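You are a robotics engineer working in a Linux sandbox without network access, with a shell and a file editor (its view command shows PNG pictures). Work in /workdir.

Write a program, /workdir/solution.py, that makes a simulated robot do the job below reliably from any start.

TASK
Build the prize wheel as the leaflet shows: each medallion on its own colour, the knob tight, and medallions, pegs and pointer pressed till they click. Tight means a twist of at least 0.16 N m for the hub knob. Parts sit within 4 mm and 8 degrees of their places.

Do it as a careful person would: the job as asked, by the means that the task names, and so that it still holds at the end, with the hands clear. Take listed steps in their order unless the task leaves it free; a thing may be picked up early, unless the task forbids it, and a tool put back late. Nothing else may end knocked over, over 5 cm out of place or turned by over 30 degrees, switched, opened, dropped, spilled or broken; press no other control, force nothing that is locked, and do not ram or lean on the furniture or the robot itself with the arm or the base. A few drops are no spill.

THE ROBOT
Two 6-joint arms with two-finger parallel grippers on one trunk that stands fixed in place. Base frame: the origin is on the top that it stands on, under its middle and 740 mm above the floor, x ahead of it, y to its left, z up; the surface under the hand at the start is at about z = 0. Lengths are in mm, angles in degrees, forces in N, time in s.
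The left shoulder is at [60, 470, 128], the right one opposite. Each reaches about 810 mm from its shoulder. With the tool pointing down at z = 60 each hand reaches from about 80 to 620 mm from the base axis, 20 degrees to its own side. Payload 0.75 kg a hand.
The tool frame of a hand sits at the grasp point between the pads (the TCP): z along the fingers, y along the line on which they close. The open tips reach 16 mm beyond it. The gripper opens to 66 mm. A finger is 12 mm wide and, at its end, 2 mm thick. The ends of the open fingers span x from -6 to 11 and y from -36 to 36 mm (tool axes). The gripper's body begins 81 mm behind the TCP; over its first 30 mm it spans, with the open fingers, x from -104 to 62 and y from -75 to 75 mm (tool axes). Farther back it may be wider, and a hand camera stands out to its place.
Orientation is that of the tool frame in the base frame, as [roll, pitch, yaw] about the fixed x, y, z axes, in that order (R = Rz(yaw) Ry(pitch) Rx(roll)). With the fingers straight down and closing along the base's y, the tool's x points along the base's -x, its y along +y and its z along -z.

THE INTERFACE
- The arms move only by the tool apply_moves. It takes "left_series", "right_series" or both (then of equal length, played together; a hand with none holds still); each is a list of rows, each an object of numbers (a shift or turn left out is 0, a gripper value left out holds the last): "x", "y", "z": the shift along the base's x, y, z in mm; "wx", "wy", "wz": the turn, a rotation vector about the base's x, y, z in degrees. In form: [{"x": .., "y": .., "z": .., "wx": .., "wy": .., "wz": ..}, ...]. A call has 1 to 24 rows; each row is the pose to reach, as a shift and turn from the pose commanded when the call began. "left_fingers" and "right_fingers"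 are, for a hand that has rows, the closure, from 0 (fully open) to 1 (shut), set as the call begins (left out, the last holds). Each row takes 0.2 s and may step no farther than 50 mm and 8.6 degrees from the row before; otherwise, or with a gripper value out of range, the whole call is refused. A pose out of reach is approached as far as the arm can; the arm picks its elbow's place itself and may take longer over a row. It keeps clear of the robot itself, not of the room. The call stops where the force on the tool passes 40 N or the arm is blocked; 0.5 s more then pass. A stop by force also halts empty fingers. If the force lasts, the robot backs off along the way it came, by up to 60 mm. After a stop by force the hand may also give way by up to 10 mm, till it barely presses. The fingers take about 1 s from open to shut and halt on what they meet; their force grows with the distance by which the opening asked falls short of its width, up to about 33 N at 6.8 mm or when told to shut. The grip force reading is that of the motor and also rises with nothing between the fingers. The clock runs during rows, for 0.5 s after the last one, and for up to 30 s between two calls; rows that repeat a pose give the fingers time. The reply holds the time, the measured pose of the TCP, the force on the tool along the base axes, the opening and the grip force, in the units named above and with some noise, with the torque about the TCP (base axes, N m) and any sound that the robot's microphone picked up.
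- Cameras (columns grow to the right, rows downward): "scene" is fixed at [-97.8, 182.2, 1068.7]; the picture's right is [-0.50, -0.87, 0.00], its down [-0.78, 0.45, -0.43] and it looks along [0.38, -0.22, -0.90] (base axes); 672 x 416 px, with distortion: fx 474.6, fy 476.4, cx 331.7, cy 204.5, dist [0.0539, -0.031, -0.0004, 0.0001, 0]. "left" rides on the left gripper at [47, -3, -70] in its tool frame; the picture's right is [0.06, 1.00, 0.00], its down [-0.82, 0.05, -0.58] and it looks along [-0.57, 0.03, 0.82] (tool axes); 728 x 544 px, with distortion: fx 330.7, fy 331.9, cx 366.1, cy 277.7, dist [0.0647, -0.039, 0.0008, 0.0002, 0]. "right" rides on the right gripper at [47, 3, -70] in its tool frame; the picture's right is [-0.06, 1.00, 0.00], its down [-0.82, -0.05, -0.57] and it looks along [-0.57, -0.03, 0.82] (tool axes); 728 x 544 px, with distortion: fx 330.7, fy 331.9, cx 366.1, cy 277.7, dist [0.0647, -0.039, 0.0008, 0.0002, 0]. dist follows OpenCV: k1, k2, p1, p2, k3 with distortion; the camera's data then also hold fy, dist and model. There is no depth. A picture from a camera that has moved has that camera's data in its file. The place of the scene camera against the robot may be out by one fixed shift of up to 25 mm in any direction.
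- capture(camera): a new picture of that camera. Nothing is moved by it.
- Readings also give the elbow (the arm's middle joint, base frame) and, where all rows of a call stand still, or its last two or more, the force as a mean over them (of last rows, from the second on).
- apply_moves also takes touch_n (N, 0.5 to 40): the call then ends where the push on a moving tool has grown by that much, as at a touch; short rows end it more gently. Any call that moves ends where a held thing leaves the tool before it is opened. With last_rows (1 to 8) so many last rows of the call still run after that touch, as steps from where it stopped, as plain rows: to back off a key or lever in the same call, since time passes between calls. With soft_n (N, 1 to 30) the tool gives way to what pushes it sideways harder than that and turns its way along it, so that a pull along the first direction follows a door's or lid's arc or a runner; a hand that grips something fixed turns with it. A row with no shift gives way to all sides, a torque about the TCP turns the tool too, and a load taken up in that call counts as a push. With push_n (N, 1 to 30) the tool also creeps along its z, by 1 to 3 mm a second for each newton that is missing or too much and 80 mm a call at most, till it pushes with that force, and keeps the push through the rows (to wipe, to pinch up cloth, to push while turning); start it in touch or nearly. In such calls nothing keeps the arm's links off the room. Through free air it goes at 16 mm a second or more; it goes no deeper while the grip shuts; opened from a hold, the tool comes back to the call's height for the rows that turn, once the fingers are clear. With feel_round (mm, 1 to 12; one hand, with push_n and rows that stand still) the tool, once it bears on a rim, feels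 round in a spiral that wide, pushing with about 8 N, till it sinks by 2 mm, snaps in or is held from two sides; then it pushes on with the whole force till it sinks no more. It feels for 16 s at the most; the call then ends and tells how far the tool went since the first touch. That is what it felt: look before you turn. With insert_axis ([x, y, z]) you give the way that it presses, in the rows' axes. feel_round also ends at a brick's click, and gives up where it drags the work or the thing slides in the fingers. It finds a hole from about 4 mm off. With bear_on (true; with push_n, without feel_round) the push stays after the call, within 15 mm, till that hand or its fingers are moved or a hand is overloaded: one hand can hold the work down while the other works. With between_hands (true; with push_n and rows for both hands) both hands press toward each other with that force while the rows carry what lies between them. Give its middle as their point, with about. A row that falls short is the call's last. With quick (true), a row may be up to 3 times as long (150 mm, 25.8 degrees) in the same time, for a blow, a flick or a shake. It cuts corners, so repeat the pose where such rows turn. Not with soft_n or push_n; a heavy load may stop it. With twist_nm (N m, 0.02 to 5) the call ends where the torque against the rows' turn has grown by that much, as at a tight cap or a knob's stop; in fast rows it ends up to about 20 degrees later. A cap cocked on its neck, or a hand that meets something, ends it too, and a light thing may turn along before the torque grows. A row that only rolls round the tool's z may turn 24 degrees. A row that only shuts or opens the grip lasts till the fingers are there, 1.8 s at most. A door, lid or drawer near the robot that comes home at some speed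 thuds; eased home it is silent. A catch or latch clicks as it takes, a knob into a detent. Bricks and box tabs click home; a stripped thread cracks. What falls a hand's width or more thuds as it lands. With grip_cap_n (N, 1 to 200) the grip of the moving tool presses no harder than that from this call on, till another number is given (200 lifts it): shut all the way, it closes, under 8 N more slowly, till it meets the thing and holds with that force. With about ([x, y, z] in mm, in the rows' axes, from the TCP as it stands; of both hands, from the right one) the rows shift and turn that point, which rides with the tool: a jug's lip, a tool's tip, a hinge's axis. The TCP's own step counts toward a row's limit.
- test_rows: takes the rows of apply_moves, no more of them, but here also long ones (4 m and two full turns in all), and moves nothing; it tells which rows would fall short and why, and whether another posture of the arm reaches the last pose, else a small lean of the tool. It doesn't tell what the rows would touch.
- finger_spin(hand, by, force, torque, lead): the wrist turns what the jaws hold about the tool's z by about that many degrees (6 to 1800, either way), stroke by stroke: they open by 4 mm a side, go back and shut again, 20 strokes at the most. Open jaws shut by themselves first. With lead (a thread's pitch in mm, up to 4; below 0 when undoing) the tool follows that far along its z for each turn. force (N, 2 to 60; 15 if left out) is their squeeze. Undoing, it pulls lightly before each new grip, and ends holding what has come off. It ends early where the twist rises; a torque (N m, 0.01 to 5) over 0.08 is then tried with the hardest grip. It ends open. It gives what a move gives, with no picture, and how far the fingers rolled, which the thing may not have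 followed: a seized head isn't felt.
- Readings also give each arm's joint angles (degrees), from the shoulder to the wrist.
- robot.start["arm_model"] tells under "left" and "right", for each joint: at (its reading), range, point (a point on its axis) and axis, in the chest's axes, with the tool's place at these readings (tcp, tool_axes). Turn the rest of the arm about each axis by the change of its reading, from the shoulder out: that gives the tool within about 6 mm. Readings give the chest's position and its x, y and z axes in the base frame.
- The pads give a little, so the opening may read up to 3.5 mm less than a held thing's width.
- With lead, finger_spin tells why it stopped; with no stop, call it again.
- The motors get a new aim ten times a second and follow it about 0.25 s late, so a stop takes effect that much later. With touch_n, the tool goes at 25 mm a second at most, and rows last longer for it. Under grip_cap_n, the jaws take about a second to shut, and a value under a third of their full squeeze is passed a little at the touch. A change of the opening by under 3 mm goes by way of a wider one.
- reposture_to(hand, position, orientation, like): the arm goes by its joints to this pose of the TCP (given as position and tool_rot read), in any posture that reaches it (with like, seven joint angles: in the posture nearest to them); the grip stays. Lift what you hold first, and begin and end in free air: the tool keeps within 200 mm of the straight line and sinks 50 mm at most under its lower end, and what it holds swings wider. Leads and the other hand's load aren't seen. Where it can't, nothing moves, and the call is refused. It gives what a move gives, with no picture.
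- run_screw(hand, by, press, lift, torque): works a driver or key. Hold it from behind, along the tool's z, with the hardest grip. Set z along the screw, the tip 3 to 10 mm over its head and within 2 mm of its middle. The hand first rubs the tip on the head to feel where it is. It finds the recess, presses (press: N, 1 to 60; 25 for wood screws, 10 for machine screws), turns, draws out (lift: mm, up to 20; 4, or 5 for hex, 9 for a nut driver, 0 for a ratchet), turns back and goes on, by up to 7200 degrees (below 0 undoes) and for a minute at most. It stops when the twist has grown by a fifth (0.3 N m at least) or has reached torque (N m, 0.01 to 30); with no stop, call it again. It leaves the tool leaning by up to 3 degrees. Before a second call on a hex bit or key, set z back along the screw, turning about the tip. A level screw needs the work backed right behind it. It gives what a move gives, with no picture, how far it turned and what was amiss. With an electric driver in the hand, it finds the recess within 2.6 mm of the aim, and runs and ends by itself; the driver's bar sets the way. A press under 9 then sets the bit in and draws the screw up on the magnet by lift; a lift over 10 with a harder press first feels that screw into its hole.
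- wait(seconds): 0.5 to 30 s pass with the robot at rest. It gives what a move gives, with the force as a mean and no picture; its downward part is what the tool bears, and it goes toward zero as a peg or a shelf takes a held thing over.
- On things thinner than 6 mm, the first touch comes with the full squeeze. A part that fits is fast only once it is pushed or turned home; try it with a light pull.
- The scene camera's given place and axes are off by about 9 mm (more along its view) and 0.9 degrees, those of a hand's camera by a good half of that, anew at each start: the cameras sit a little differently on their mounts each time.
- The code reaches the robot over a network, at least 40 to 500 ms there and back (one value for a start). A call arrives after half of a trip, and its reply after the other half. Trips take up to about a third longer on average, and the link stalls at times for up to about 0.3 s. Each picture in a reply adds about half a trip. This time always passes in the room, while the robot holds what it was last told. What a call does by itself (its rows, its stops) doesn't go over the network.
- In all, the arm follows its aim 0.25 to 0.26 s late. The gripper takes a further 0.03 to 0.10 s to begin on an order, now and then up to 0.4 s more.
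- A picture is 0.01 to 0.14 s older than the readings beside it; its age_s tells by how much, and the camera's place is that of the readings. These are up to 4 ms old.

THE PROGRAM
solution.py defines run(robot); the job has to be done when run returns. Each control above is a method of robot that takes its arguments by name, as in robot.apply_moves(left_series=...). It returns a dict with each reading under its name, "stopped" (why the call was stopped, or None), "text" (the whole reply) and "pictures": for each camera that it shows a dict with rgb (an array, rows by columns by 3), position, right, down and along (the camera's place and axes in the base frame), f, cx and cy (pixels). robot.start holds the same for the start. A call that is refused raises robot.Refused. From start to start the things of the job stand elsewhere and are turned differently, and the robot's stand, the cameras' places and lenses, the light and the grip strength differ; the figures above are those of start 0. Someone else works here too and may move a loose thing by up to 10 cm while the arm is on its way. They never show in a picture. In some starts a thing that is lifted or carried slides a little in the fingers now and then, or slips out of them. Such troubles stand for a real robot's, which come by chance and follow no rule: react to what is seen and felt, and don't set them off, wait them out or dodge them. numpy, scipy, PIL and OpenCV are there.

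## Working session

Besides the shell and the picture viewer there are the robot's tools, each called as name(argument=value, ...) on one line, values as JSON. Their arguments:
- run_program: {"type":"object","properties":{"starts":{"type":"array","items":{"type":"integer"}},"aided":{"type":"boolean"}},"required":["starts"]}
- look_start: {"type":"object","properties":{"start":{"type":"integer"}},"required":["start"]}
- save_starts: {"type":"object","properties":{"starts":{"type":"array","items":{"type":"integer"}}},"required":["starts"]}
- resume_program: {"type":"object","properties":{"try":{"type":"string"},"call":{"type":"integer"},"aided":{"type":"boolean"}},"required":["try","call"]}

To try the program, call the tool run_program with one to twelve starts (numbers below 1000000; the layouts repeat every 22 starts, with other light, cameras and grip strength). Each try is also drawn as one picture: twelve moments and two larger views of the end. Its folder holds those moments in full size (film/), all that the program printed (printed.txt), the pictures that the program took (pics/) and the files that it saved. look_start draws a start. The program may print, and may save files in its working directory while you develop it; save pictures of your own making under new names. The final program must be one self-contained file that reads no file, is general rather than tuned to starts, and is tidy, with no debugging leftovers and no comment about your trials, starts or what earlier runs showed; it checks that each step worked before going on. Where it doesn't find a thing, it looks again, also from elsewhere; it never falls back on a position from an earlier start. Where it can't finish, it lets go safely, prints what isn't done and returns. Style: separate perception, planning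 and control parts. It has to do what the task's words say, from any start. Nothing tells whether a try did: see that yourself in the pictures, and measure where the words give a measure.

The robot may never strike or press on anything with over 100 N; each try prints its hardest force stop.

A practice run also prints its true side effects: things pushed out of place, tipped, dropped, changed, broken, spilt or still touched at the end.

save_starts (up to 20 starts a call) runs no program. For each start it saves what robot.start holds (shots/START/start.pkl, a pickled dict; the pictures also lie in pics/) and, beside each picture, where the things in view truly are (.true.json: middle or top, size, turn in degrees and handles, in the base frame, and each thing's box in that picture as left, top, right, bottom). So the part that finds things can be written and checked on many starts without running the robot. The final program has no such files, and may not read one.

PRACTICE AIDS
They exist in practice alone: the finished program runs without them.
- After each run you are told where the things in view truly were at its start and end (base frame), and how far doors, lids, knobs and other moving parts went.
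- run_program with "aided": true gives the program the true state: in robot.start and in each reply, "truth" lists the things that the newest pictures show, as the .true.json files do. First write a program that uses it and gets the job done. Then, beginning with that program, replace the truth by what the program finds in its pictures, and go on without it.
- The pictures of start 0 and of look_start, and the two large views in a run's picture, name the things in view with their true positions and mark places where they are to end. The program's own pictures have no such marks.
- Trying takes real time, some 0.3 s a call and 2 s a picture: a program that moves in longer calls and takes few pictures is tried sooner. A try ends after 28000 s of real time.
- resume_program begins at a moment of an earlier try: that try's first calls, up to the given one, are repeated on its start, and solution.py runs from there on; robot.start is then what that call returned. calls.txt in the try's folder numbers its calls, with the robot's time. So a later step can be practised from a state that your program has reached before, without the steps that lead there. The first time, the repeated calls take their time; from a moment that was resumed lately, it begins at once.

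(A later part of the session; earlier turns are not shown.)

```bash
cd /workdir && ls && ls dev src runs && wc -l src/*.py dev/*.py && cat dev/build.sh && cat src/a_geometry.py src/b_kinematics.py
```

```text
dev
out
pics
runs
shots
solution.py
src
start0
dev:
an1.py
an2.py
an3.py
an4.py
an5.py
an6.py
an7.py
an8.py
an9.py
b1.py
b2.py
b3.py
build.sh
col1.py
col2.py
env.py
hook.py
lib0.py
mo.py
mont.py
mont2.py
t1.py
t2.py
t3.py
vis0.py
vis1.py
x1.py
x2.py

runs:
003_start0
004_start0
004_start14
004_start5
005_start21
005_start5
006_start1
006_start10
006_start12
006_start17
006_start19
006_start2
006_start6
006_start9
007_start2
008_start2
008_start5
009_start5

src:
a_geometry.py
b_kinematics.py
c_shapes.py
d_vision.py
f_planning.py
g_control.py
h_job.py
    98 src/a_geometry.py
    90 src/b_kinematics.py
   159 src/c_shapes.py
   305 src/d_vision.py
   162 src/f_planning.py
   100 src/g_control.py
    71 src/h_job.py
    18 dev/an1.py
    10 dev/an2.py
    30 dev/an3.py
    21 dev/an4.py
    11 dev/an5.py
    43 dev/an6.py
    12 dev/an7.py
    24 dev/an8.py
    76 dev/an9.py
    29 dev/b1.py
    39 dev/b2.py
     2 dev/b3.py
    25 dev/col1.py
    17 dev/col2.py
    38 dev/env.py
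    38 dev/hook.py
    66 dev/lib0.py
    17 dev/mo.py
    11 dev/mont.py
    12 dev/mont2.py
    15 dev/t1.py
    25 dev/t2.py
    28 dev/t3.py
   151 dev/vis0.py
   105 dev/vis1.py
     7 dev/x1.py
    20 dev/x2.py
  1875 total
#!/bin/sh
cd /workdir; cat src/*.py dev/hook.py "$@" > solution.py; python3 -c "import solution"
import itertools
from dataclasses import dataclass, field
from functools import cached_property

import cv2
import numpy as np
from scipy.linalg import block_diag
from scipy.ndimage import gaussian_filter1d, maximum_filter
from scipy.spatial.transform import Rotation

# =============================================================================================
# Geometry. Lengths are in mm, angles in degrees, poses are 4 x 4 matrices.
# =============================================================================================

UP = np.array([0.0, 0.0, 1.0])


def rot(vector):
    return cv2.Rodrigues(np.radians(np.array(vector, float)))[0]


def rotvec(matrix):
    return Rotation.from_matrix(matrix[:3, :3]).as_rotvec(degrees=True)


def pose(position=(0, 0, 0), axes=None):
    result = np.eye(4)
    result[:3, 3] = position
    if axes is not None:
        result[:3, :3] = axes
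    return result


def nudge(vector):
    """The pose made of a shift (first three numbers) and a rotation vector (last three)."""
    return pose(vector[:3], rot(vector[3:]))


def inverse(frame):
    return pose(-frame[:3, :3].T @ frame[:3, 3], frame[:3, :3].T)


def carry(frame, points):
    return np.asarray(points, float) @ frame[:3, :3].T + frame[:3, 3]


def shifted(frame, shift):
    return pose(frame[:3, 3] + shift, frame[:3, :3])


def turned(frame, turn, about):
    """The frame after a turn (rotation vector) about a point, both in the parent's axes."""
    return pose(about, rot(turn)) @ pose(-np.asarray(about, float)) @ frame


def gap(goal, frame):
    """Shift and turn, in the parent's axes, that lead from the frame to the goal."""
    return np.r_[goal[:3, 3] - frame[:3, 3], rotvec(goal[:3, :3] @ frame[:3, :3].T)]


def length(vectors):
    return np.linalg.norm(vectors, axis=-1)


def unit(vectors):
    return vectors / (length(vectors)[..., None] + 1e-12)


def polar(radius, angle, z=0.0):
    return np.array([radius * np.cos(np.radians(angle)), radius * np.sin(np.radians(angle)), z])


def heading(vector):
    return np.degrees(np.arctan2(vector[1], vector[0]))


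def wrap(angle, period=360):
    return (angle + period / 2) % period - period / 2


def swing(source, target):
    """The shortest turn that takes one direction to another."""
    axis = np.cross(source, target)
    return unit(axis) * np.degrees(np.arctan2(length(axis), np.dot(source, target)))


def level(position, yaw=0.0):
    return pose(position, rot([0, 0, yaw]))


def spokes(count):
    angles = np.arange(count) * 2 * np.pi / count
    return np.c_[np.cos(angles), np.sin(angles), np.zeros(count)]


def lathe(*profile, at=(0, 0, 0)):
    """Corner points of a convex solid of revolution, given as (radius, height) pairs."""
    return np.vstack([spokes(32) * radius + UP * z for radius, z in profile]) + at


def offset(frame, other):
    """The nudge that leads from a frame to another."""
    relative = inverse(frame) @ other
    return np.r_[relative[:3, 3], rotvec(relative)]


def transfer(source, target):
    """The matrix that turns a small nudge of one frame into that of a frame fixed to it."""
    relative = inverse(target) @ source
    axes = relative[:3, :3]
    lever = np.radians(np.cross(relative[:3, 3], axes.T).T)
    return np.block([[axes, lever], [np.zeros((3, 3)), axes]])


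def grid(xs, ys, z=0.0):
    return np.stack(np.meshgrid(xs, ys, [z], indexing="ij"), -1).reshape(-1, 3)


def hand_axes(yaw, lean=0.0):
    """Tool axes with the fingers down, facing `yaw`, their tips leaning ahead by `lean`."""
    return rot([0, 0, yaw]) @ rot([0, 180 - lean, 0])


class Linkage:
    """Kinematics of one arm. Joint angles are signed alike for both arms."""

    MOVING = [0, 1, 3, 4, 5, 6]

    def __init__(self, model, chest):
        points = np.array(model["point"])[self.MOVING]
        axes = np.array(model["axis"])[self.MOVING]
        upper, fore, hand = points[2] - points[1], points[4] - points[2], model["tcp"] - points[4]
        self.shoulder = points[1] + chest
        self.upper, self.fore, self.hand = length(np.array([upper, fore, hand]))
        self.signs = np.sign([axes[0, 2], 1, 1, axes[3] @ fore, 1, axes[5] @ hand])
        self.crank = swing(UP, upper) @ axes[1] - model["at"][1]
        self.low, self.high = np.array(model["range"])[self.MOVING].T

    def chain(self, joints):
        """The tool's pose, a point on each joint's axis, and those axes."""
        waist = rot([0, 0, joints[0]])
        elbow = self.shoulder + waist @ rot([0, joints[1] + self.crank, 0])[:, 2] * self.upper
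        fore = waist @ rot([0, joints[1] + joints[2] - 90, 0]) @ rot([joints[3], 0, 0])
        wrist = elbow + fore[:, 0] * self.fore
        tool = fore @ rot([0, joints[4] + 90, 0]) @ rot([0, 0, joints[5]])
        points = np.array([self.shoulder, self.shoulder, elbow, wrist, wrist, wrist])
        axes = np.array([UP, waist[:, 1], waist[:, 1], fore[:, 0], fore[:, 1], tool[:, 2]])
        return pose(wrist + tool[:, 2] * self.hand, tool), points, axes

    def tool(self, joints):
        return self.chain(joints)[0]

    def jacobian(self, joints):
        """The nudge of the tool for one degree of each joint."""
        tool, points, axes = self.chain(joints)
        shifts = np.radians(np.cross(axes, tool[:3, 3] - points))
        return np.hstack([shifts @ tool[:3, :3], axes @ tool[:3, :3]]).T

    def burden(self, joints):
        """How much the arm's weight loads each joint; about 1 in a middling posture."""
        tool, points, axes = self.chain(joints)
        shares = np.array([[0, 0, 1], [.3, .5, .2], [0, .75, .25], [0, 0, 1], [0, 0, 1], [0, 0, 1]])
        centres = shares @ np.array([points[2], points[3], tool[:3, 3]])
        return -np.cross(axes, centres - points)[:, 2] / 300

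    def solve(self, tool, roll=0.0, margin=0.0):
        """Joint angles for a tool pose, with the forearm rolled nearest to `roll`, or None."""
        wrist = tool[:3, 3] - tool[:3, 2] * self.hand - self.shoulder
        span = length(wrist)
        if not 60 < span < self.upper + self.fore - 1 - margin:
            return None
        inner = np.arccos((self.upper ** 2 + span ** 2 - self.fore ** 2) / (2 * self.upper * span))
        outer = np.arccos((self.fore ** 2 + span ** 2 - self.upper ** 2) / (2 * self.fore * span))
        upper, fore = np.degrees(np.arccos(wrist[2] / span) + np.array([-inner, outer]))
        rest = rot([0, 90 - fore, 0]) @ rot([0, 0, -heading(wrist)]) @ tool[:3, :3]
        twist, spin = heading([-rest[2, 2], rest[1, 2]]), heading([-rest[0, 0], rest[0, 1]])
        bend = np.degrees(np.arccos(np.clip(rest[0, 2], -1, 1)))
        if abs(twist - roll) > 90:
            twist, bend, spin = wrap(twist + 180), -bend, wrap(spin + 180)
        joints = np.array([heading(wrist), upper - self.crank, fore - upper + self.crank,
                           twist, bend, spin])
        inside = np.all((joints > self.low + margin) & (joints < self.high - margin))
        return joints if inside else None

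    def sharpen(self, joints, tool):
        """Rough joint angles, mended so that they give the tool's pose."""
        jacobian, miss = self.jacobian(joints), offset(self.tool(joints), tool)
        return joints + np.linalg.solve(jacobian.T @ jacobian + np.eye(6) / 100, jacobian.T @ miss)
```

```bash
cd /workdir && cat src/c_shapes.py
```

```text
# =============================================================================================
# Shapes: what the kit's pieces and the robot's fingers look like.
# =============================================================================================

# Tones (see `tone`) less the tone of the table's wood.
TONES = {"wood": (0, 0, 0), "brown": (.11, .15, -.22), "grey": (-.21, .38, -.25),
         "red": (.87, .26, -.24), "yellow": (-.06, -.6, -.05), "green": (-.8, -.14, -.3),
         "blue": (-.6, .95, -.22), "white": (-.17, .3, .1), "black": (-.1, .3, -.5)}
SECTORS = ["red", "yellow", "green", "blue", "white", "black"]

WIDE_OPEN = 66.0
PAD, TIP = 3.3, 16.0  # tool x of the middle of the fingers, tool z of their ends
REST = np.array([0.0, -30, 112, 0, 98, 0])  # a folded posture with the hand high

AXLE, AXLE_TOP = np.array([-17.0, 0, 22]), 76
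POST, POST_TOP = np.array([103.0, 0, 22]), 91


def slab(half_x, half_y, corner, *heights):
    """Corner points of a plate with rounded corners."""
    arcs = spokes(32) @ rot([0, 0, 1e-3])
    ring = arcs * corner + np.sign(arcs) * [half_x - corner, half_y - corner, 0]
    return np.vstack([ring * [1, side, 1] + UP * z for z in heights for side in (1, -1)])


def silhouette(corners, eye, toward, count):
    """Points along the outline of a convex solid, with directions along it and out of it."""
    local = (corners - eye) @ rot(swing(UP, toward))
    flat = (local[:, :2] / local[:, 2:]).astype(np.float32)
    ring = corners[cv2.convexHull(flat, returnPoints=False)[:, 0]]
    sides = np.roll(ring, -1, 0) - ring
    ends = np.cumsum(length(sides))
    places = (np.arange(count) + 0.5) * ends[-1] / count
    index = np.searchsorted(ends, places)
    along = unit(sides)[index]
    points = (ring + sides)[index] + along * (places - ends[index])[:, None]
    out = unit(np.cross(along, points - eye))
    return points, along, out * np.sign(np.sum(out * (points - corners.mean(0)), 1))[:, None]


@dataclass
class Edges:
    """Points on a shape's edges. `paint` is the colour inside them, None for 'darker'."""
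    points: np.ndarray
    along: np.ndarray
    out: np.ndarray
    width: np.ndarray = 3.0
    paint: np.ndarray = None


class Plate:
    """A flat thing that is darker than the table: the base or the parts tray."""

    def __init__(self, half_x, half_y, corner, heights, colour):
        self.size, self.corner = np.array([half_x, half_y, max(heights)]), corner
        self.corners = slab(half_x, half_y, corner, *heights)
        square = spokes(32) / np.abs(spokes(32)).max(1, keepdims=True)
        self.patches = [(square * (self.size + margin) + UP * self.size[2] * share, name)
                        for margin, share, name in [(-60, 1, colour), (-28, 1, colour),
                                                    (-8, 1, colour), (10, .5, "wood"),
                                                    (22, .5, "wood")]]

    def edges(self, view, frame, fine):
        return Edges(*silhouette(self.corners, carry(inverse(frame), view.eye), UP, 200))


class Leaflet:
    """The leaflet on its stand. Its frame lies at the middle of its foot; it leans back along x."""

    HALF_WIDTH, HEIGHT, LEAN = 210, 305, 28

    def __init__(self):
        self.slope = rot([0, self.LEAN - 90, 0])
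        self.corners = grid((0, self.HEIGHT), (-self.HALF_WIDTH, self.HALF_WIDTH)) @ self.slope.T
        across = np.linspace(-1, 1, 15) * (self.HALF_WIDTH - 9)
        margins = np.vstack([grid([9, 20], across), grid(range(30, 300, 30), across[[0, -1]])])
        around = np.vstack([grid([-10, -25], across), grid([5], across[[0, -1]] * 1.15)])
        self.patches = [(margins @ self.slope.T, "white"), (around, "wood")]

    def edges(self, view, frame, fine):
        outline = silhouette(self.corners, carry(inverse(frame), view.eye), self.slope[:, 2], 200)
        return Edges(*outline, paint=view.colour(carry(frame, self.patches[0][0]))[None])


class Fingers:
    """The outline of both fingers as the hand's camera sees it, in the tool frame."""

    OUTLINE = np.array([[18.4, 150, -34], [18.4, 24.3, -34], [14.7, 15.7, -15], [8.67, 1.53, 16],
                        [8.67, 0, 16], [-1.27, -.05, 16], [-19.96, 5.14, -35.2], [-36.5, 9.8, -80],
                        [-36.5, 200, -80]])

    def __init__(self, opening):
        self.sides = [(self.OUTLINE + [0, opening / 2, 0]) * [1, side, 1] for side in (1, -1)]

    def edges(self, view, frame, fine):
        rows = []
        for corners, side in zip(self.sides, (1, -1)):
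            for first, count, out in ((2, 20, side), (4, 12, -side), (5, 20, -side)):
                run = corners[first + 1] - corners[first]
                rows += [(corners[first] + share * run, unit(run), (0, out, 0))
                         for share in np.linspace(.08, .92, count)]
        return Edges(*np.array(rows).transpose(1, 0, 2))


class Wheel:
    """The wheel's painted face, rings and sockets. Its x axis runs through the red sector."""

    RADIUS, FACE, PAINTED = 92.0, 8.2, 91.0
    RING_AT, RING_INNER, RING_OUTER, RING_TOP = 55.5, 13.85, 16.6, 14.7
    SOCKET_AT, SOCKET_INNER, SOCKET_OUTER, SOCKET_TOP = 82.8, 3.4, 6.5, 16.2
    HUB, HUB_TOP = 16.5, 31.7

    def __init__(self):
        spots = [(28, 0), (33, 14), (33, -14), (48, 24), (48, -24), (62, 23), (62, -23),
                 (73, 17), (73, -17), (81, 12), (81, -12), (83, 20), (83, -20)]
        self.patches = [(np.array([polar(r, 60 * k + a, self.FACE) for r, a in spots]), name)
                        for k, name in enumerate(SECTORS)]
        self.rings = [polar(self.RING_AT, 60 * k, self.RING_TOP) for k in range(6)]
        self.sockets = [polar(self.SOCKET_AT, 60 * k + 30, self.SOCKET_TOP) for k in range(6)]
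        self.uprights = [(UP * (self.HUB_TOP - 3), 18)] + [(s - 2 * UP, 8.5) for s in self.sockets]

    def outlines(self, eye, fine):
        def circle(centre, radius, count, outward, side, width):
            out = spokes(count)
            points = centre + out * radius
            shown = np.sum((eye - points) * out, 1) * side >= 0
            return np.c_[points, np.cross(UP, out), out * outward, np.full(count, width)][shown]

        yield circle(UP * self.FACE, self.PAINTED, 120, 1, 0, 6)
        yield circle(UP * self.HUB_TOP, self.HUB, 36, -1, -1, 4)
        for k, side in itertools.product(range(6), (1, -1)):
            along, out = polar(1, 30 + 60 * k), polar(side, 120 + 60 * k)
            yield np.array([np.r_[along * r + UP * self.FACE - out / 2, along, out, 4]
                            for r in np.linspace(22, 72, 14)])
        for ring in self.rings:
            yield circle(ring, self.RING_OUTER, 28, -1, -1, 2)
            yield circle(ring, self.RING_INNER, 28, 1, 1, 2)

    def edges(self, view, frame, fine):
        eye = carry(inverse(frame), view.eye)
        rows = np.vstack(list(self.outlines(eye, fine)))
        for top, radius in self.uprights:
            sight, apart = eye - rows[:, :3], top - rows[:, :3]
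            limit = np.clip(apart[:, 2] / sight[:, 2], 0, 1)
            share = np.sum((apart * sight)[:, :2], 1) / np.sum(sight[:, :2] ** 2, 1)
            passing = length((apart - sight * np.clip(share, 0, limit)[:, None])[:, :2])
            rows = rows[(passing > radius) | (limit == 0)]
        inside = rows[:, :3] - rows[:, 6:9] - eye
        beneath = eye + inside * (self.FACE - eye[2]) / inside[:, 2:]
        paints = np.array([view.colour(carry(frame, spots)) for spots, _ in self.patches])
        sector = np.round(heading(beneath.T) / 60).astype(int) % 6
        return Edges(rows[:, :3], rows[:, 3:6], rows[:, 6:9], rows[:, 9], paints[sector])


WHEEL, LEAFLET = Wheel(), Leaflet()
BASE = Plate(125, 105, 16, (1, 21.5), "brown")
TRAY = Plate(145, 115, 10, (1, 11), "grey")
```

```bash
cd /workdir && cat src/d_vision.py
```

```text
# =============================================================================================
# Perception, first part: pictures, and fitting shapes to them.
# =============================================================================================

def tone(rgb):
    """Redness, blueness and brightness, as logarithms, so that light and cast are offsets."""
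    logs = np.log(np.asarray(rgb, np.float32) + 10)
    return logs @ np.array([[1, 0, .15], [-1, -1, .15], [0, 1, .15]], np.float32)


def sample(image, pixels, method=cv2.INTER_LINEAR):
    places = np.clip(pixels, -9, 9999).astype(np.float32).reshape(-1, pixels.shape[-2], 2)
    return cv2.remap(image, places, None, method).reshape(pixels.shape[:-1] + image.shape[2:])


class View:
    """A picture freed of distortion, with the pose of its camera."""

    def __init__(self, picture):
        self.focal = np.array([picture["f"], picture.get("fy", picture["f"])])
        self.centre = np.array([picture["cx"], picture["cy"]])
        matrix = np.r_[np.c_[np.diag(self.focal), self.centre], [[0, 0, 1]]]
        rows, columns = picture["rgb"].shape[:2]
        u, v = cv2.initUndistortRectifyMap(matrix, np.array(picture.get("dist", np.zeros(5))),
                                           None, matrix, (columns, rows), cv2.CV_32FC1)
        self.rgb = cv2.remap(picture["rgb"], u, v, cv2.INTER_CUBIC, None, cv2.BORDER_REPLICATE)
        self.clear = ((u > 2) & (v > 2) & (u < columns - 3) & (v < rows - 3)).astype(np.uint8)
        axes = np.array([picture["right"], picture["down"], picture["along"]]).T
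        self.pose = pose(picture["position"], Rotation.from_matrix(axes).as_matrix())
        self.rig = self.joints = None

    @property
    def eye(self):
        return self.pose[:3, 3]

    def project(self, points, camera=None):
        local = carry(inverse(self.pose if camera is None else camera), points)
        return local[..., :2] / np.maximum(local[..., 2:], 1) * self.focal + self.centre

    def shows(self, pixels):
        return sample(self.clear, pixels, cv2.INTER_NEAREST) > 0

    def hide(self, outline, margin):
        corners = [np.clip(self.project(outline), -9000, 9000).astype(np.int32)]
        cv2.fillPoly(self.clear, corners, 0)
        cv2.polylines(self.clear, corners, True, 0, 2 * margin)

    def colour(self, points):
        pixels = self.project(points)
        seen = sample(self.rgb, pixels)[self.shows(pixels)]
        return np.median(seen, 0) if len(seen) else np.zeros(3)

    @cached_property
    def wood(self):
        """The tone of the table, which serves as white balance."""
        tones = tone(self.rgb[::4, ::4][self.clear[::4, ::4] > 0])
        red, blue, bright = tones.T
        woody = tones[(red + blue < -.04) & (blue < -.15) & (red > 0) & (bright > 2)]
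        return np.median(np.vstack([woody, np.tile([.22, -.36, 2.3], (100, 1))]), 0)

    @cached_property
    def labels(self):
        """For each pixel, 1 + the index of the nearest of TONES; 0 where nothing is seen."""
        tones = tone(cv2.blur(self.rgb, (3, 3))) - np.float32(self.wood)
        misfits = [np.square(tones - np.float32(known)) @ np.float32([1, 1, .5])
                   for known in TONES.values()]
        return (np.argmin(misfits, 0) + 1).astype(np.uint8) * self.clear

    def across(self, points, along, out):
        """Pixels of edge points, outward normals there, and pixels per mm along those."""
        pixels = self.project(points)
        normals = unit(self.project(points + .1 * along) - pixels)[:, ::-1] * [1, -1]
        scale = 10 * np.sum((self.project(points + .1 * out) - pixels) * normals, 1)
        return pixels, normals * np.where(scale < 0, -1, 1)[:, None], np.abs(scale)


def search(view, shape, frame, covariance):
    """The pose, within an uncertainty, at which a shape's colours agree best with a picture."""
    chance = np.random.default_rng(0)
    points = np.vstack([spots for spots, _ in shape.patches])
    expected = [list(TONES).index(name) + 1 for spots, name in shape.patches for _ in spots]
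    root, best = np.linalg.cholesky(covariance), np.zeros((1, 6))
    for count, spread in ((3000, 1.2), (800, .4), (600, .25), (600, .15), (600, .08), (600, .04)):
        tries = np.vstack([best, chance.choice(best, count) + chance.normal(0, spread, (count, 6))])
        nudges = tries @ root.T
        turns = Rotation.from_rotvec(nudges[:, 3:], degrees=True).as_matrix()
        moved = points @ turns.transpose(0, 2, 1) + nudges[:, None, :3]
        found = sample(view.labels, view.project(carry(frame, moved)), cv2.INTER_NEAREST)
        scores = np.sum(found == expected, 1) / (np.sum(found > 0, 1) + 8)
        scores -= .002 * np.sum(tries ** 2, 1)
        best = tries[np.argsort(-scores)[:20]]
    return frame @ nudge(root @ best[0]), scores.max()


def step(profiles, window):
    """At each place of each profile, the mean after it less the mean before it."""
    total = np.cumsum(profiles, 1)
    rows, places = np.ogrid[:profiles.shape[0], :profiles.shape[1]]
    window = np.reshape(window, (-1, 1))
    at = [total[rows, np.clip(places + shift, 0, profiles.shape[1] - 1)]
          for shift in (window, 0, -1, -1 - window)]
    return ((at[0] - at[1] - at[2] + at[3]).T / window.T).T


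def evidence(view, frame, edges, reach):
    """How much each half pixel across each edge point looks like that edge, from 0 to 1."""
    axes = frame[:3, :3].T
    pixels, normals, scale = view.across(carry(frame, edges.points), edges.along @ axes,
                                         edges.out @ axes)
    steps = np.arange(-2 * reach - 17, 2 * reach + 18) / 2
    places = pixels[:, None] + normals[:, None] * steps[:, None]
    beside = normals[:, None, ::-1] * [1, -1]
    profiles = np.mean([sample(view.rgb, places + beside * d) for d in (-1, 0, 1)], 0)
    wide = np.clip(scale * edges.width * 2, 3, 16).astype(int)
    if edges.paint is None:
        sharp = np.maximum(step(profiles[..., :2].mean(-1), 2), 0)
        fitting = np.clip(step(np.log(profiles[..., :2].mean(-1) + 10), 4) / .35, 0, 1)
    else:
        sharp = length(step(profiles, 2))
        foreign = np.minimum(length(tone(profiles) - tone(edges.paint)[:, None]) / .3, 1)
        fitting = np.maximum(step(foreign, wide), 0)
    strength = (fitting * sharp / (maximum_filter(sharp, (1, 7)) + 8)) ** 2
    hidden = maximum_filter(~view.shows(places), (1, 7))
    return pixels, normals, np.where(hidden, 0, strength)[:, 17:-17]


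@dataclass
class Fit:
    """A fitted pose, what the picture alone tells about it, and how many edge points agree."""
    frame: np.ndarray
    information: np.ndarray
    matched: float
    share: float


def align(view, shape, guess, covariance, reaches, begin=None):
    """Draws a shape's edges to those in a picture, looking ever less far (pixels) for them."""
    frame, prior = guess if begin is None else begin, np.linalg.inv(covariance)
    for reach in reaches:
        edges = shape.edges(view, frame, reach < 4)
        pixels, normals, strength = evidence(view, frame, edges, reach)
        jacobian = np.array([np.sum((view.project(carry(frame @ nudge(d), edges.points)) - pixels)
                                    * normals, 1) * 100 for d in np.eye(6) / 100]).T
        steps, change = np.arange(-2 * reach, 2 * reach + 1) / 2, np.zeros(6)
        pull = prior @ offset(frame, guess)
        for spread in np.repeat([.6, .4, .28], 4) * reach:
            likely = strength * np.exp(-.5 * ((steps - (jacobian @ change)[:, None]) / spread) ** 2)
            mass = likely.sum(1)
            trust, aim = mass / (mass + .3), likely @ steps / (mass + 1e-9)
            weighted = jacobian.T * trust / (1 + spread) ** 2
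            change = np.linalg.solve(weighted @ jacobian + prior, weighted @ aim + pull)
        frame = frame @ nudge(change)
    return Fit(frame, weighted @ jacobian, trust.sum(), trust.sum() / (view.shows(pixels).sum() + 5))


# =============================================================================================
# Perception, second part: where the cameras and the large things truly are.
# =============================================================================================

def variances(*deviations):
    return np.diag(np.square(np.hstack(deviations)).astype(float))


class SceneRig:
    """The fixed camera. Its unknowns are a nudge of its given pose."""

    def __init__(self, view):
        self.given = view.pose
        self.values, self.deviations = np.zeros(6), np.array([15, 15, 20, .8, .8, .8])

    def camera(self, joints):
        return self.given @ nudge(self.values)

    def sensitivity(self, joints):
        return np.eye(6)


class HandRig:
    """An arm with its camera. Unknown are each joint's offset and give, and the camera's seat."""

    def __init__(self, linkage, mount):
        self.linkage, self.given = linkage, mount
        self.values = np.zeros(18)
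        self.deviations = np.array([2.5, 1, 1, 4, 2, 2.5,
                                    .01, .3, .3, .3, .3, .01,
                                    4, 4, 8, .5, .5, .5])

    @property
    def mount(self):
        return self.given @ nudge(self.values[12:])

    def error(self, joints):
        """The true joint angles less their readings."""
        return self.values[:6] + self.values[6:12] * self.linkage.burden(joints)

    def camera(self, joints):
        """The camera's pose at these readings; without readings, its pose on the tool."""
        if joints is None:
            return self.mount
        return self.linkage.tool(joints + self.error(joints)) @ self.mount

    def sensitivity(self, joints):
        """The nudge of the camera for a unit change of each unknown."""
        if joints is None:
            return np.eye(18)[12:]
        motion = transfer(np.eye(4), self.mount) @ self.linkage.jacobian(joints + self.values[:6])
        return np.hstack([motion, motion * self.linkage.burden(joints), np.eye(6)])


class Landmark:
    """A thing of known shape. Its unknowns are a nudge of a first guess at its pose."""

    def __init__(self, shape, guess, deviations):
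        self.shape, self.guess = shape, guess
        self.values, self.deviations = np.zeros(6), np.array(deviations, float)

    @property
    def frame(self):
        return self.guess @ nudge(self.values)


class Calibration:
    """Finds the unknowns of rigs and landmarks that best explain all sightings."""

    WOBBLE = variances(.4, .4, .4, .1, .1, .1)

    def __init__(self):
        self.slots, self.sightings = {}, []
        self.covariance = np.zeros((0, 0))

    def add(self, unknown):
        first = len(self.covariance)
        self.slots[unknown] = slice(first, first + len(unknown.values))
        self.covariance = block_diag(self.covariance, variances(unknown.deviations))
        return unknown

    def predict(self, rig, joints, landmark):
        """The landmark's pose in the camera's frame, and its nudge for each unknown."""
        relative = inverse(rig.camera(joints)) @ landmark.frame
        jacobian = np.zeros((6, len(self.covariance)))
        jacobian[:, self.slots[landmark]] = np.eye(6)
        jacobian[:, self.slots[rig]] = -transfer(np.eye(4), relative) @ rig.sensitivity(joints)
        return relative, jacobian

    def note(self, view, joints, landmark, fit, wobble):
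        relative = inverse(view.pose) @ fit.frame
        information = np.linalg.solve(np.eye(6) + fit.information @ wobble, fit.information)
        self.sightings.append((view.rig, joints, landmark, relative, information))
        self.solve()
        view.pose = view.rig.camera(view.joints)

    def sight(self, view, landmark):
        """Looks for a landmark about where it should be, and learns from it if it is there."""
        relative, jacobian = self.predict(view.rig, view.joints, landmark)
        lever = transfer(np.eye(4), relative)
        wobble = lever @ self.WOBBLE @ lever.T
        covariance = jacobian @ self.covariance @ jacobian.T + 4 * wobble
        frame = landmark.frame
        if view.shows(view.project(carry(frame, landmark.shape.edges(view, frame, False).points))
                      ).sum() < 60:
            return False
        fits = [align(view, landmark.shape, frame, covariance, (8, 4, 3))]
        doubt = np.sqrt(np.trace(covariance[:3, :3]) + 3 * np.trace(covariance[3:, 3:]))
        if doubt > 5 or fits[0].share < .45:
            begin = search(view, landmark.shape, frame, covariance + 25 * wobble)[0]
            fits += [align(view, landmark.shape, frame, 4 * covariance, reaches, begin)
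                     for reaches in ((16, 8, 4, 3), (6, 4, 3))]
        fit = max(fits, key=lambda fit: fit.matched)
        trace("sight", view, landmark, fit, doubt)  # DEV
        if fit.share < .35 or fit.matched < 30:
            return False
        self.note(view, view.joints, landmark, fit, wobble)
        return True

    def sight_fingers(self, view, opening):
        """Learns how the camera sits on the hand from the fingers in its picture."""
        rig = view.rig
        lever = transfer(rig.mount, np.eye(4))
        covariance = lever @ variances(1.5 * rig.deviations[12:]) @ lever.T
        guess = view.pose @ inverse(rig.given)
        fit = max((align(view, Fingers(opening), guess, covariance, (50, 24, 12, 6, 3),
                         shifted(guess, view.pose[:3, 2] * depth))
                   for depth in (-18, -9, 0, 9, 18)), key=lambda fit: fit.matched)
        trace("fingers", view, fit)  # DEV
        if fit.share > .55:
            tool = self.add(Landmark(None, np.eye(4), [.2, .2, .2, .1, .1, .1]))
            self.note(view, None, tool, fit, np.zeros((6, 6)))
        return fit.share > .55

    def solve(self):
        prior = np.hstack([unknown.deviations for unknown in self.slots]) ** -2.0
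        for stage in range(4):
            normal = np.diag(prior)
            pull = -prior * np.hstack([unknown.values for unknown in self.slots])
            for rig, joints, landmark, seen, information in self.sightings:
                relative, jacobian = self.predict(rig, joints, landmark)
                miss = offset(relative, seen)
                weight = 1 / (1 + miss @ information @ miss / 15) if stage else 1
                normal += weight * jacobian.T @ information @ jacobian
                pull += weight * jacobian.T @ information @ miss
            self.covariance = np.linalg.inv(normal)
            for unknown, slot in self.slots.items():
                unknown.values = unknown.values + self.covariance[slot] @ pull
```

```bash
cd /workdir && cat src/f_planning.py src/g_control.py src/h_job.py
```

```text
# =============================================================================================
# Planning: free space, paths, viewpoints and grasps.
# =============================================================================================

def block(frame, half_x, half_y, height, corner=0.0):
    """An obstacle: a box with rounded corners that stands on its frame."""
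    return inverse(frame @ pose(UP * height / 2))[:3], (half_x, half_y, height / 2), corner


def drum(frame, radius, height):
    return block(frame, radius, radius, height, radius)


class Space:
    """The table and a set of obstacles on it."""

    def __init__(self, blocks):
        self.frames, self.halves, self.corners = map(np.array, zip(*blocks))

    def distance(self, points):
        """From each point to the nearest obstacle; negative inside."""
        beyond = np.abs(self.frames[..., :3] @ points.T + self.frames[..., 3:])
        x, y, z = (beyond - self.halves[..., None]).transpose(1, 0, 2)
        corner = self.corners[:, None]
        return np.minimum(self.joined(self.joined(x + corner, y + corner) - corner, z).min(0),
                          points[:, 2])

    @staticmethod
    def joined(a, b):
        larger = np.maximum(a, b)
        return np.where(np.minimum(a, b) > 0, np.sqrt(a * a + b * b), larger)

    def clearance(self, tool, body):
        """The least distance to a body on the tool, given as rows of point and radius."""
        return np.min(self.distance(carry(tool, body[:, :3])) - body[:, 3])


def hand_body(opening):
    """Balls that stand for the fingers, the gripper with its cameras, and the wrist."""
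    balls = []
    for back in (0, 4, 9, 15, 22, 30, 40, 52, 68):
        half, inner = 5 + .366 * min(back, 60), opening / 2 + .1 * back
        outer = opening / 2 + 2 + .455 * min(back, 60)
        section = [(x * half, inner) for x in (-1, -.5, 0, .5, 1)]
        section += [(x * (5 + .2 * back), outer) for x in (-1, 0, 1)]
        balls += [(PAD + x, y * side, TIP - back, back / 20) for x, y in section for side in (1, -1)]
    balls += [(*p, 7) for p in grid((-35, -10, 15), np.linspace(-72, 72, 7), -84)]
    balls += [(*p, 7) for p in grid((38, 59), np.linspace(-72, 72, 7), -84)]
    balls += [(*p, 7) for p in grid((-101, -70), (-25, 0, 25), -84)]
    balls += [(*p, 7) for p in grid((-101, 59), (-40, 0, 40), -125)]
    return np.array(balls + [(47, 0, -72, 14), (0, 0, -150, 45), (0, 0, -200, 50)])


def line(start, goal, stride, turn=5.0):
    """Evenly spaced poses on the straight way from one pose to another."""
    way = gap(goal, start)
    count = int(np.ceil(max(length(way[:3]) / stride, length(way[3:]) / turn, 1)))
    return [pose(start[:3, 3] + way[:3] * share, rot(way[3:] * share) @ start[:3, :3])
            for share in np.arange(1, count + 1) / count]


def joint_line(linkage, start, goal):
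    speeds = np.array([linkage.jacobian(joints) @ (goal - start)
                       for joints in np.linspace(start, goal, 3)])
    count = max(length(speeds[:, :3]).max() / 44, length(speeds[:, 3:]).max() / 7.5,
                np.abs(goal - start).max() / 12, 1)
    return list(np.linspace(start, goal, int(np.ceil(count)) + 1)[1:])


def raised(linkage, joints, height):
    """The joints with the tool at least so high, drawn back where the arm is too short."""
    tool = linkage.tool(joints)
    rise = max(height - tool[2, 3], 0)
    upright = linkage.solve(shifted(tool, UP * rise), joints[3], 4)
    if upright is not None and np.abs(upright - joints).max() < 45:
        return upright
    return joints - np.array([0, 1, .3, 0, 0, 0]) * rise / 11


def route(linkage, start, goal, space, body):
    """A path of joint angles that passes over the obstacles, no higher than it must."""
    def room(joints):
        return space.clearance(linkage.tool(joints), body)

    wanted, options = min(22, room(start) - 1, room(goal) - 1), []
    for height in (0, 110, 150, 200, 260):
        stops = [start, raised(linkage, start, height), raised(linkage, goal, height), goal]
        folded = np.r_[(start[0] + goal[0]) / 2, REST[1:5], (start[5] + goal[5]) / 2]
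        for stops in [stops] + [stops[:2] + [folded] + stops[2:]] * (height > 150):
            path = [joints for a, b in zip(stops, stops[1:]) if np.abs(a - b).max() > 1e-3
                    for joints in joint_line(linkage, a, b)] or [goal]
            options.append((min(map(room, path)), path))
            if options[-1][0] >= wanted:
                return path
    return max(options, key=lambda option: option[0])[1]


def strain(joints):
    """How awkward a posture is: forearm rolled, wrist or elbow nearly straight, hand spun far."""
    return ((joints[3] / 40) ** 2 + (joints[5] / 150) ** 2 + (max(25 - abs(joints[4]), 0) / 12) ** 2
            + (max(40 - joints[2], 0) / 15) ** 2)


def vantages(rig, targets, space, distances, count, seed):
    """Random postures, well clear of everything, from which the camera sees some target."""
    chance, body, found = np.random.default_rng(seed), hand_body(WIDE_OPEN), []
    sight = rig.mount[:3, :3] @ unit(np.array([0, -.38, 1]))
    for target in chance.choice(targets, 8 * count):
        yaw = heading(target - rig.linkage.shoulder)
        axes = (hand_axes(yaw, chance.uniform(-22, 28)) @ rot([chance.normal(0, 8), 0, 0])
                @ rot([0, 0, chance.normal(0, 45)]))
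        reach = rig.mount[:3, 3] + sight * chance.uniform(*distances)
        tool = pose(target - axes @ reach, axes)
        joints = rig.linkage.solve(tool, margin=9)
        if joints is not None and joints[4] > 20 and strain(joints) < 2:
            if space.clearance(tool, body) > 45 and unfolded(rig.linkage, joints):
                found.append(joints)
        if len(found) == count:
            break
    return found


def unfolded(linkage, joints):
    """Whether the hand keeps away from the arm's own foot and upper arm."""
    tool, points, _ = linkage.chain(joints)
    corners = carry(tool, np.vstack([grid((-104, 62), (-75, 0, 75), -95), [[0, 0, 0]]])) - points[1]
    upper = points[2] - points[1]
    nearest = np.clip(corners @ upper / (upper @ upper), 0, 1)[:, None] * upper
    return length(corners - nearest).min() > 70 and length((points[3] - points[1])[:2]) > 90


def in_picture(camera, points):
    """Which points a hand camera at this pose has in view, past its open fingers."""
    x, y, depth = carry(inverse(camera), points).T
    x, y = np.abs(x) / np.maximum(depth, 1), y / np.maximum(depth, 1)
    return (y > -.68) & (y < .45) & np.where(y < -.3, x < .9, x < .3 + .25 * y)


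def cover(rig, cells, space, seed):
    """Few postures whose pictures show each cell of the table twice, from near and apart."""
    postures = vantages(rig, cells, space, (200, 290), 250, seed)
    cameras = [rig.linkage.tool(joints) @ rig.mount for joints in postures]
    sights = np.array([camera[:3, 3] - cells for camera in cameras]).reshape(-1, len(cells), 3)
    useful = (length(sights) < 350) & (unit(sights)[..., 2] > .55)
    useful &= np.array([in_picture(camera, cells) for camera in cameras], bool).reshape(useful.shape)
    needed, chosen = np.full(len(cells), 2), []
    while postures and np.max(useful @ needed) > len(cells) / 60:
        best = np.argmax(useful @ needed)
        chosen.append(postures[best])
        needed = np.maximum(needed - useful[best], 0)
        useful &= ~(useful[best] & (np.sum(unit(sights) * unit(sights[best]), -1) > .96))
    return chosen


def tour(start, postures):
    """The postures in an order that keeps the ways short."""
    left = list(postures)
    while left:
        start = left.pop(int(np.argmin([length(joints - start) for joints in left])))
        yield start


# =============================================================================================
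# Control: moving one arm.
# =============================================================================================

class Setback(Exception):
    """A step did not go as planned."""


class Arm:
    """One arm, moved in true (calibrated) coordinates, with its sag and friction allowed for."""

    FRICTION = np.array([.22, .58, .51, .19, .15, .40])
    SAG = np.array([0, .9, .55, .5, .5, 0])

    def __init__(self, robot, side):
        self.robot, self.side = robot, side
        self.linkage = Linkage(robot.start["arm_model"][side], robot.start["chest position"])
        self.slack = np.zeros(6)
        self.take(robot.start)
        camera = View(robot.start["pictures"][side]).pose
        self.rig = HandRig(self.linkage, inverse(self.linkage.tool(self.readings)) @ camera)

    def take(self, reply):
        axes = Rotation.from_euler("xyz", reply[self.side + "_tool_rot"], degrees=True).as_matrix()
        angles = np.array(reply[self.side + "_joint angles"])[Linkage.MOVING] * self.linkage.signs
        self.readings = self.linkage.sharpen(angles, pose(reply[self.side + "_position"], axes))
        self.opening = reply[self.side + "_opening"]
        self.reply = reply
        return reply

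    @property
    def joints(self):
        return self.readings + self.rig.error(self.readings)

    @property
    def tool(self):
        return self.linkage.tool(self.joints)

    def order(self, joints):
        """The joint angles to command so that the arm comes to rest at the given true ones."""
        return (joints - self.rig.error(joints) + self.FRICTION * self.slack
                - self.SAG * self.linkage.burden(joints))

    def send(self, rows, opening=None, **options):
        series = [dict(zip(("x", "y", "z", "wx", "wy", "wz"), map(float, row))) for row in rows]
        if opening is not None:
            options[self.side + "_fingers"] = float(np.clip(1 - opening / WIDE_OPEN, 0, 1))
        return self.take(self.robot.apply_moves(**{self.side + "_series": series}, **options))

    def follow(self, path, **options):
        """Runs through true joint angles, at most one row of the robot's apart."""
        path = list(path)
        while path:
            last = self.joints
            poses = [self.linkage.tool(self.order(last))]
            while path and len(poses) < 22:
                joints = path.pop(0)
                self.slack = np.clip(self.slack + (joints - last) / .04, -1, 1)
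                poses += line(poses[-1], self.linkage.tool(self.order(joints)), 49, 8.4)
                last = joints
            reply = self.send([gap(goal, poses[0]) for goal in poses[1:25]], **options)
            trace("follow", self, last)  # DEV
            if reply["stopped"] or length(gap(self.linkage.tool(last), self.tool)[:3]) > 30:
                raise Setback(f"the {self.side} arm was held up ({reply['stopped']})")

    def reposture(self, joints):
        self.slack = np.sign(joints - self.joints)
        tool = self.linkage.tool(self.order(joints))
        angles = np.insert(self.order(joints) * self.linkage.signs, 2, 0)
        euler = Rotation.from_matrix(tool[:3, :3]).as_euler("xyz", degrees=True)
        self.take(self.robot.reposture_to(hand=self.side, position=tool[:3, 3].tolist(),
                                          orientation=euler.tolist(), like=angles.tolist()))

    def travel(self, goal, space, load=np.zeros((0, 4)), **options):
        body = np.vstack([hand_body(options.get("opening", self.opening)), load])
        self.follow(route(self.linkage, self.joints, goal, space, body), **options)

    def glide(self, goal, stride=15.0, **options):
        """Moves the tool straight to a pose."""
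        path = [self.joints]
        for tool in line(self.tool, goal, stride):
            path.append(self.linkage.solve(tool, path[-1][3]))
            if path[-1] is None or np.abs(path[-1] - path[-2]).max() > 60:
                raise Setback(f"the {self.side} arm does not reach")
        self.follow(path[1:], **options)

    def look(self):
        view = View(self.robot.capture(camera=self.side)["pictures"][self.side])
        self.readings = self.linkage.sharpen(self.readings, view.pose @ inverse(self.rig.given))
        view.rig, view.joints = self.rig, self.readings
        view.pose = self.rig.camera(self.readings)
        trace("look", self, view)  # DEV
        return view

    def mask(self, view):
        for outline in Fingers(self.opening).sides:
            view.hide(carry(self.tool, outline), 3)
        return view


# =============================================================================================
# The job.
# =============================================================================================

class Job:
    def __init__(self, robot):
        self.robot, self.calibration = robot, Calibration()
        self.arms = self.left, self.right = Arm(robot, "left"), Arm(robot, "right")
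        for arm in self.arms:
            self.calibration.add(arm.rig)
        self.marks, self.seeds = {}, itertools.count()

    def space(self):
        blocks = [drum(np.eye(4), 48, 130), drum(np.eye(4), 35, 600)]
        for arm in self.arms:
            foot = pose(arm.linkage.shoulder * [1, 1, 0])
            blocks += [drum(foot, 108, 22), drum(foot, 72, 160)]
        if self.marks:
            base, leaflet = self.marks["base"].frame, self.marks["leaflet"].frame
            blocks += [block(base, *BASE.size, BASE.corner), drum(base @ pose(AXLE), 6, AXLE_TOP - 22),
                       drum(base @ pose(POST), 4, POST_TOP - 22),
                       block(leaflet @ pose(axes=LEAFLET.slope) @ pose([LEAFLET.HEIGHT / 2, 0, -60]),
                             LEAFLET.HEIGHT / 2, LEAFLET.HALF_WIDTH, 60), block(np.eye(4), 900, 900, 62)]
        return Space(blocks)

    def park(self, arm):
        arm.travel(REST + [np.sign(arm.linkage.shoulder[1]) * 15, 0, 0, 0, 0, 0], self.space())

    def overview(self):
        for arm in self.arms:
            self.park(arm)
        view = View(self.robot.capture(camera="scene")["pictures"]["scene"])
        view.rig = self.calibration.add(SceneRig(view))
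        trace("look", None, view)  # DEV
        for name, shape, at, yaw, turn in (("base", BASE, (320, 50, 0), -90, 10),
                                           ("tray", TRAY, (320, -250, 0), -90, 10),
                                           ("wheel", WHEEL, (320, 330, 4), -90, 70),
                                           ("leaflet", LEAFLET, (500, 50, 0), 0, 5)):
            frame, score = search(view, shape, level(at, yaw), variances(80, 80, .01, .01, .01, turn))
            self.marks[name] = self.calibration.add(
                Landmark(shape, level([*frame[:2, 3], at[2]], heading(frame[:, 0])),
                         [30, 30, .2, .03, .03, 6]))
            self.calibration.sight(view, self.marks[name])

    def observe(self, arm, joints):
        arm.travel(joints, self.space())
        view = arm.look()
        if not getattr(arm, "seated", False):
            arm.seated = self.calibration.sight_fingers(view, arm.opening)
        arm.mask(view)
        for mark in sorted(self.marks.values(), key=lambda mark: length(mark.frame[:3, 3] - view.eye)):
            if length(mark.frame[:3, 3] - view.eye) < 520:
                self.calibration.sight(view, mark)
        return view

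    def calibrate(self, arm, names):
        for distances, count in (((340, 400), 1), ((200, 300), 4)):
            postures = [joints for name in names for joints in vantages(
                arm.rig, [self.marks[name].frame[:3, 3]], self.space(), distances, count,
                next(self.seeds))]
            for joints in tour(arm.joints, postures):
                self.observe(arm, joints)

    def survey(self):
        cells = carry(self.marks["tray"].frame, grid(np.arange(-460, 300, 25), np.arange(-290, 270, 25), 10))
        local = carry(inverse(self.marks["leaflet"].frame), cells)
        cells = cells[((local[:, 0] < 0) | (np.abs(local[:, 1]) > 220)) & (self.space().distance(cells + 75 * UP) > 15)]
        for joints in tour(self.right.joints, cover(self.right.rig, cells, self.space(), next(self.seeds))):
            self.observe(self.right, joints)
```

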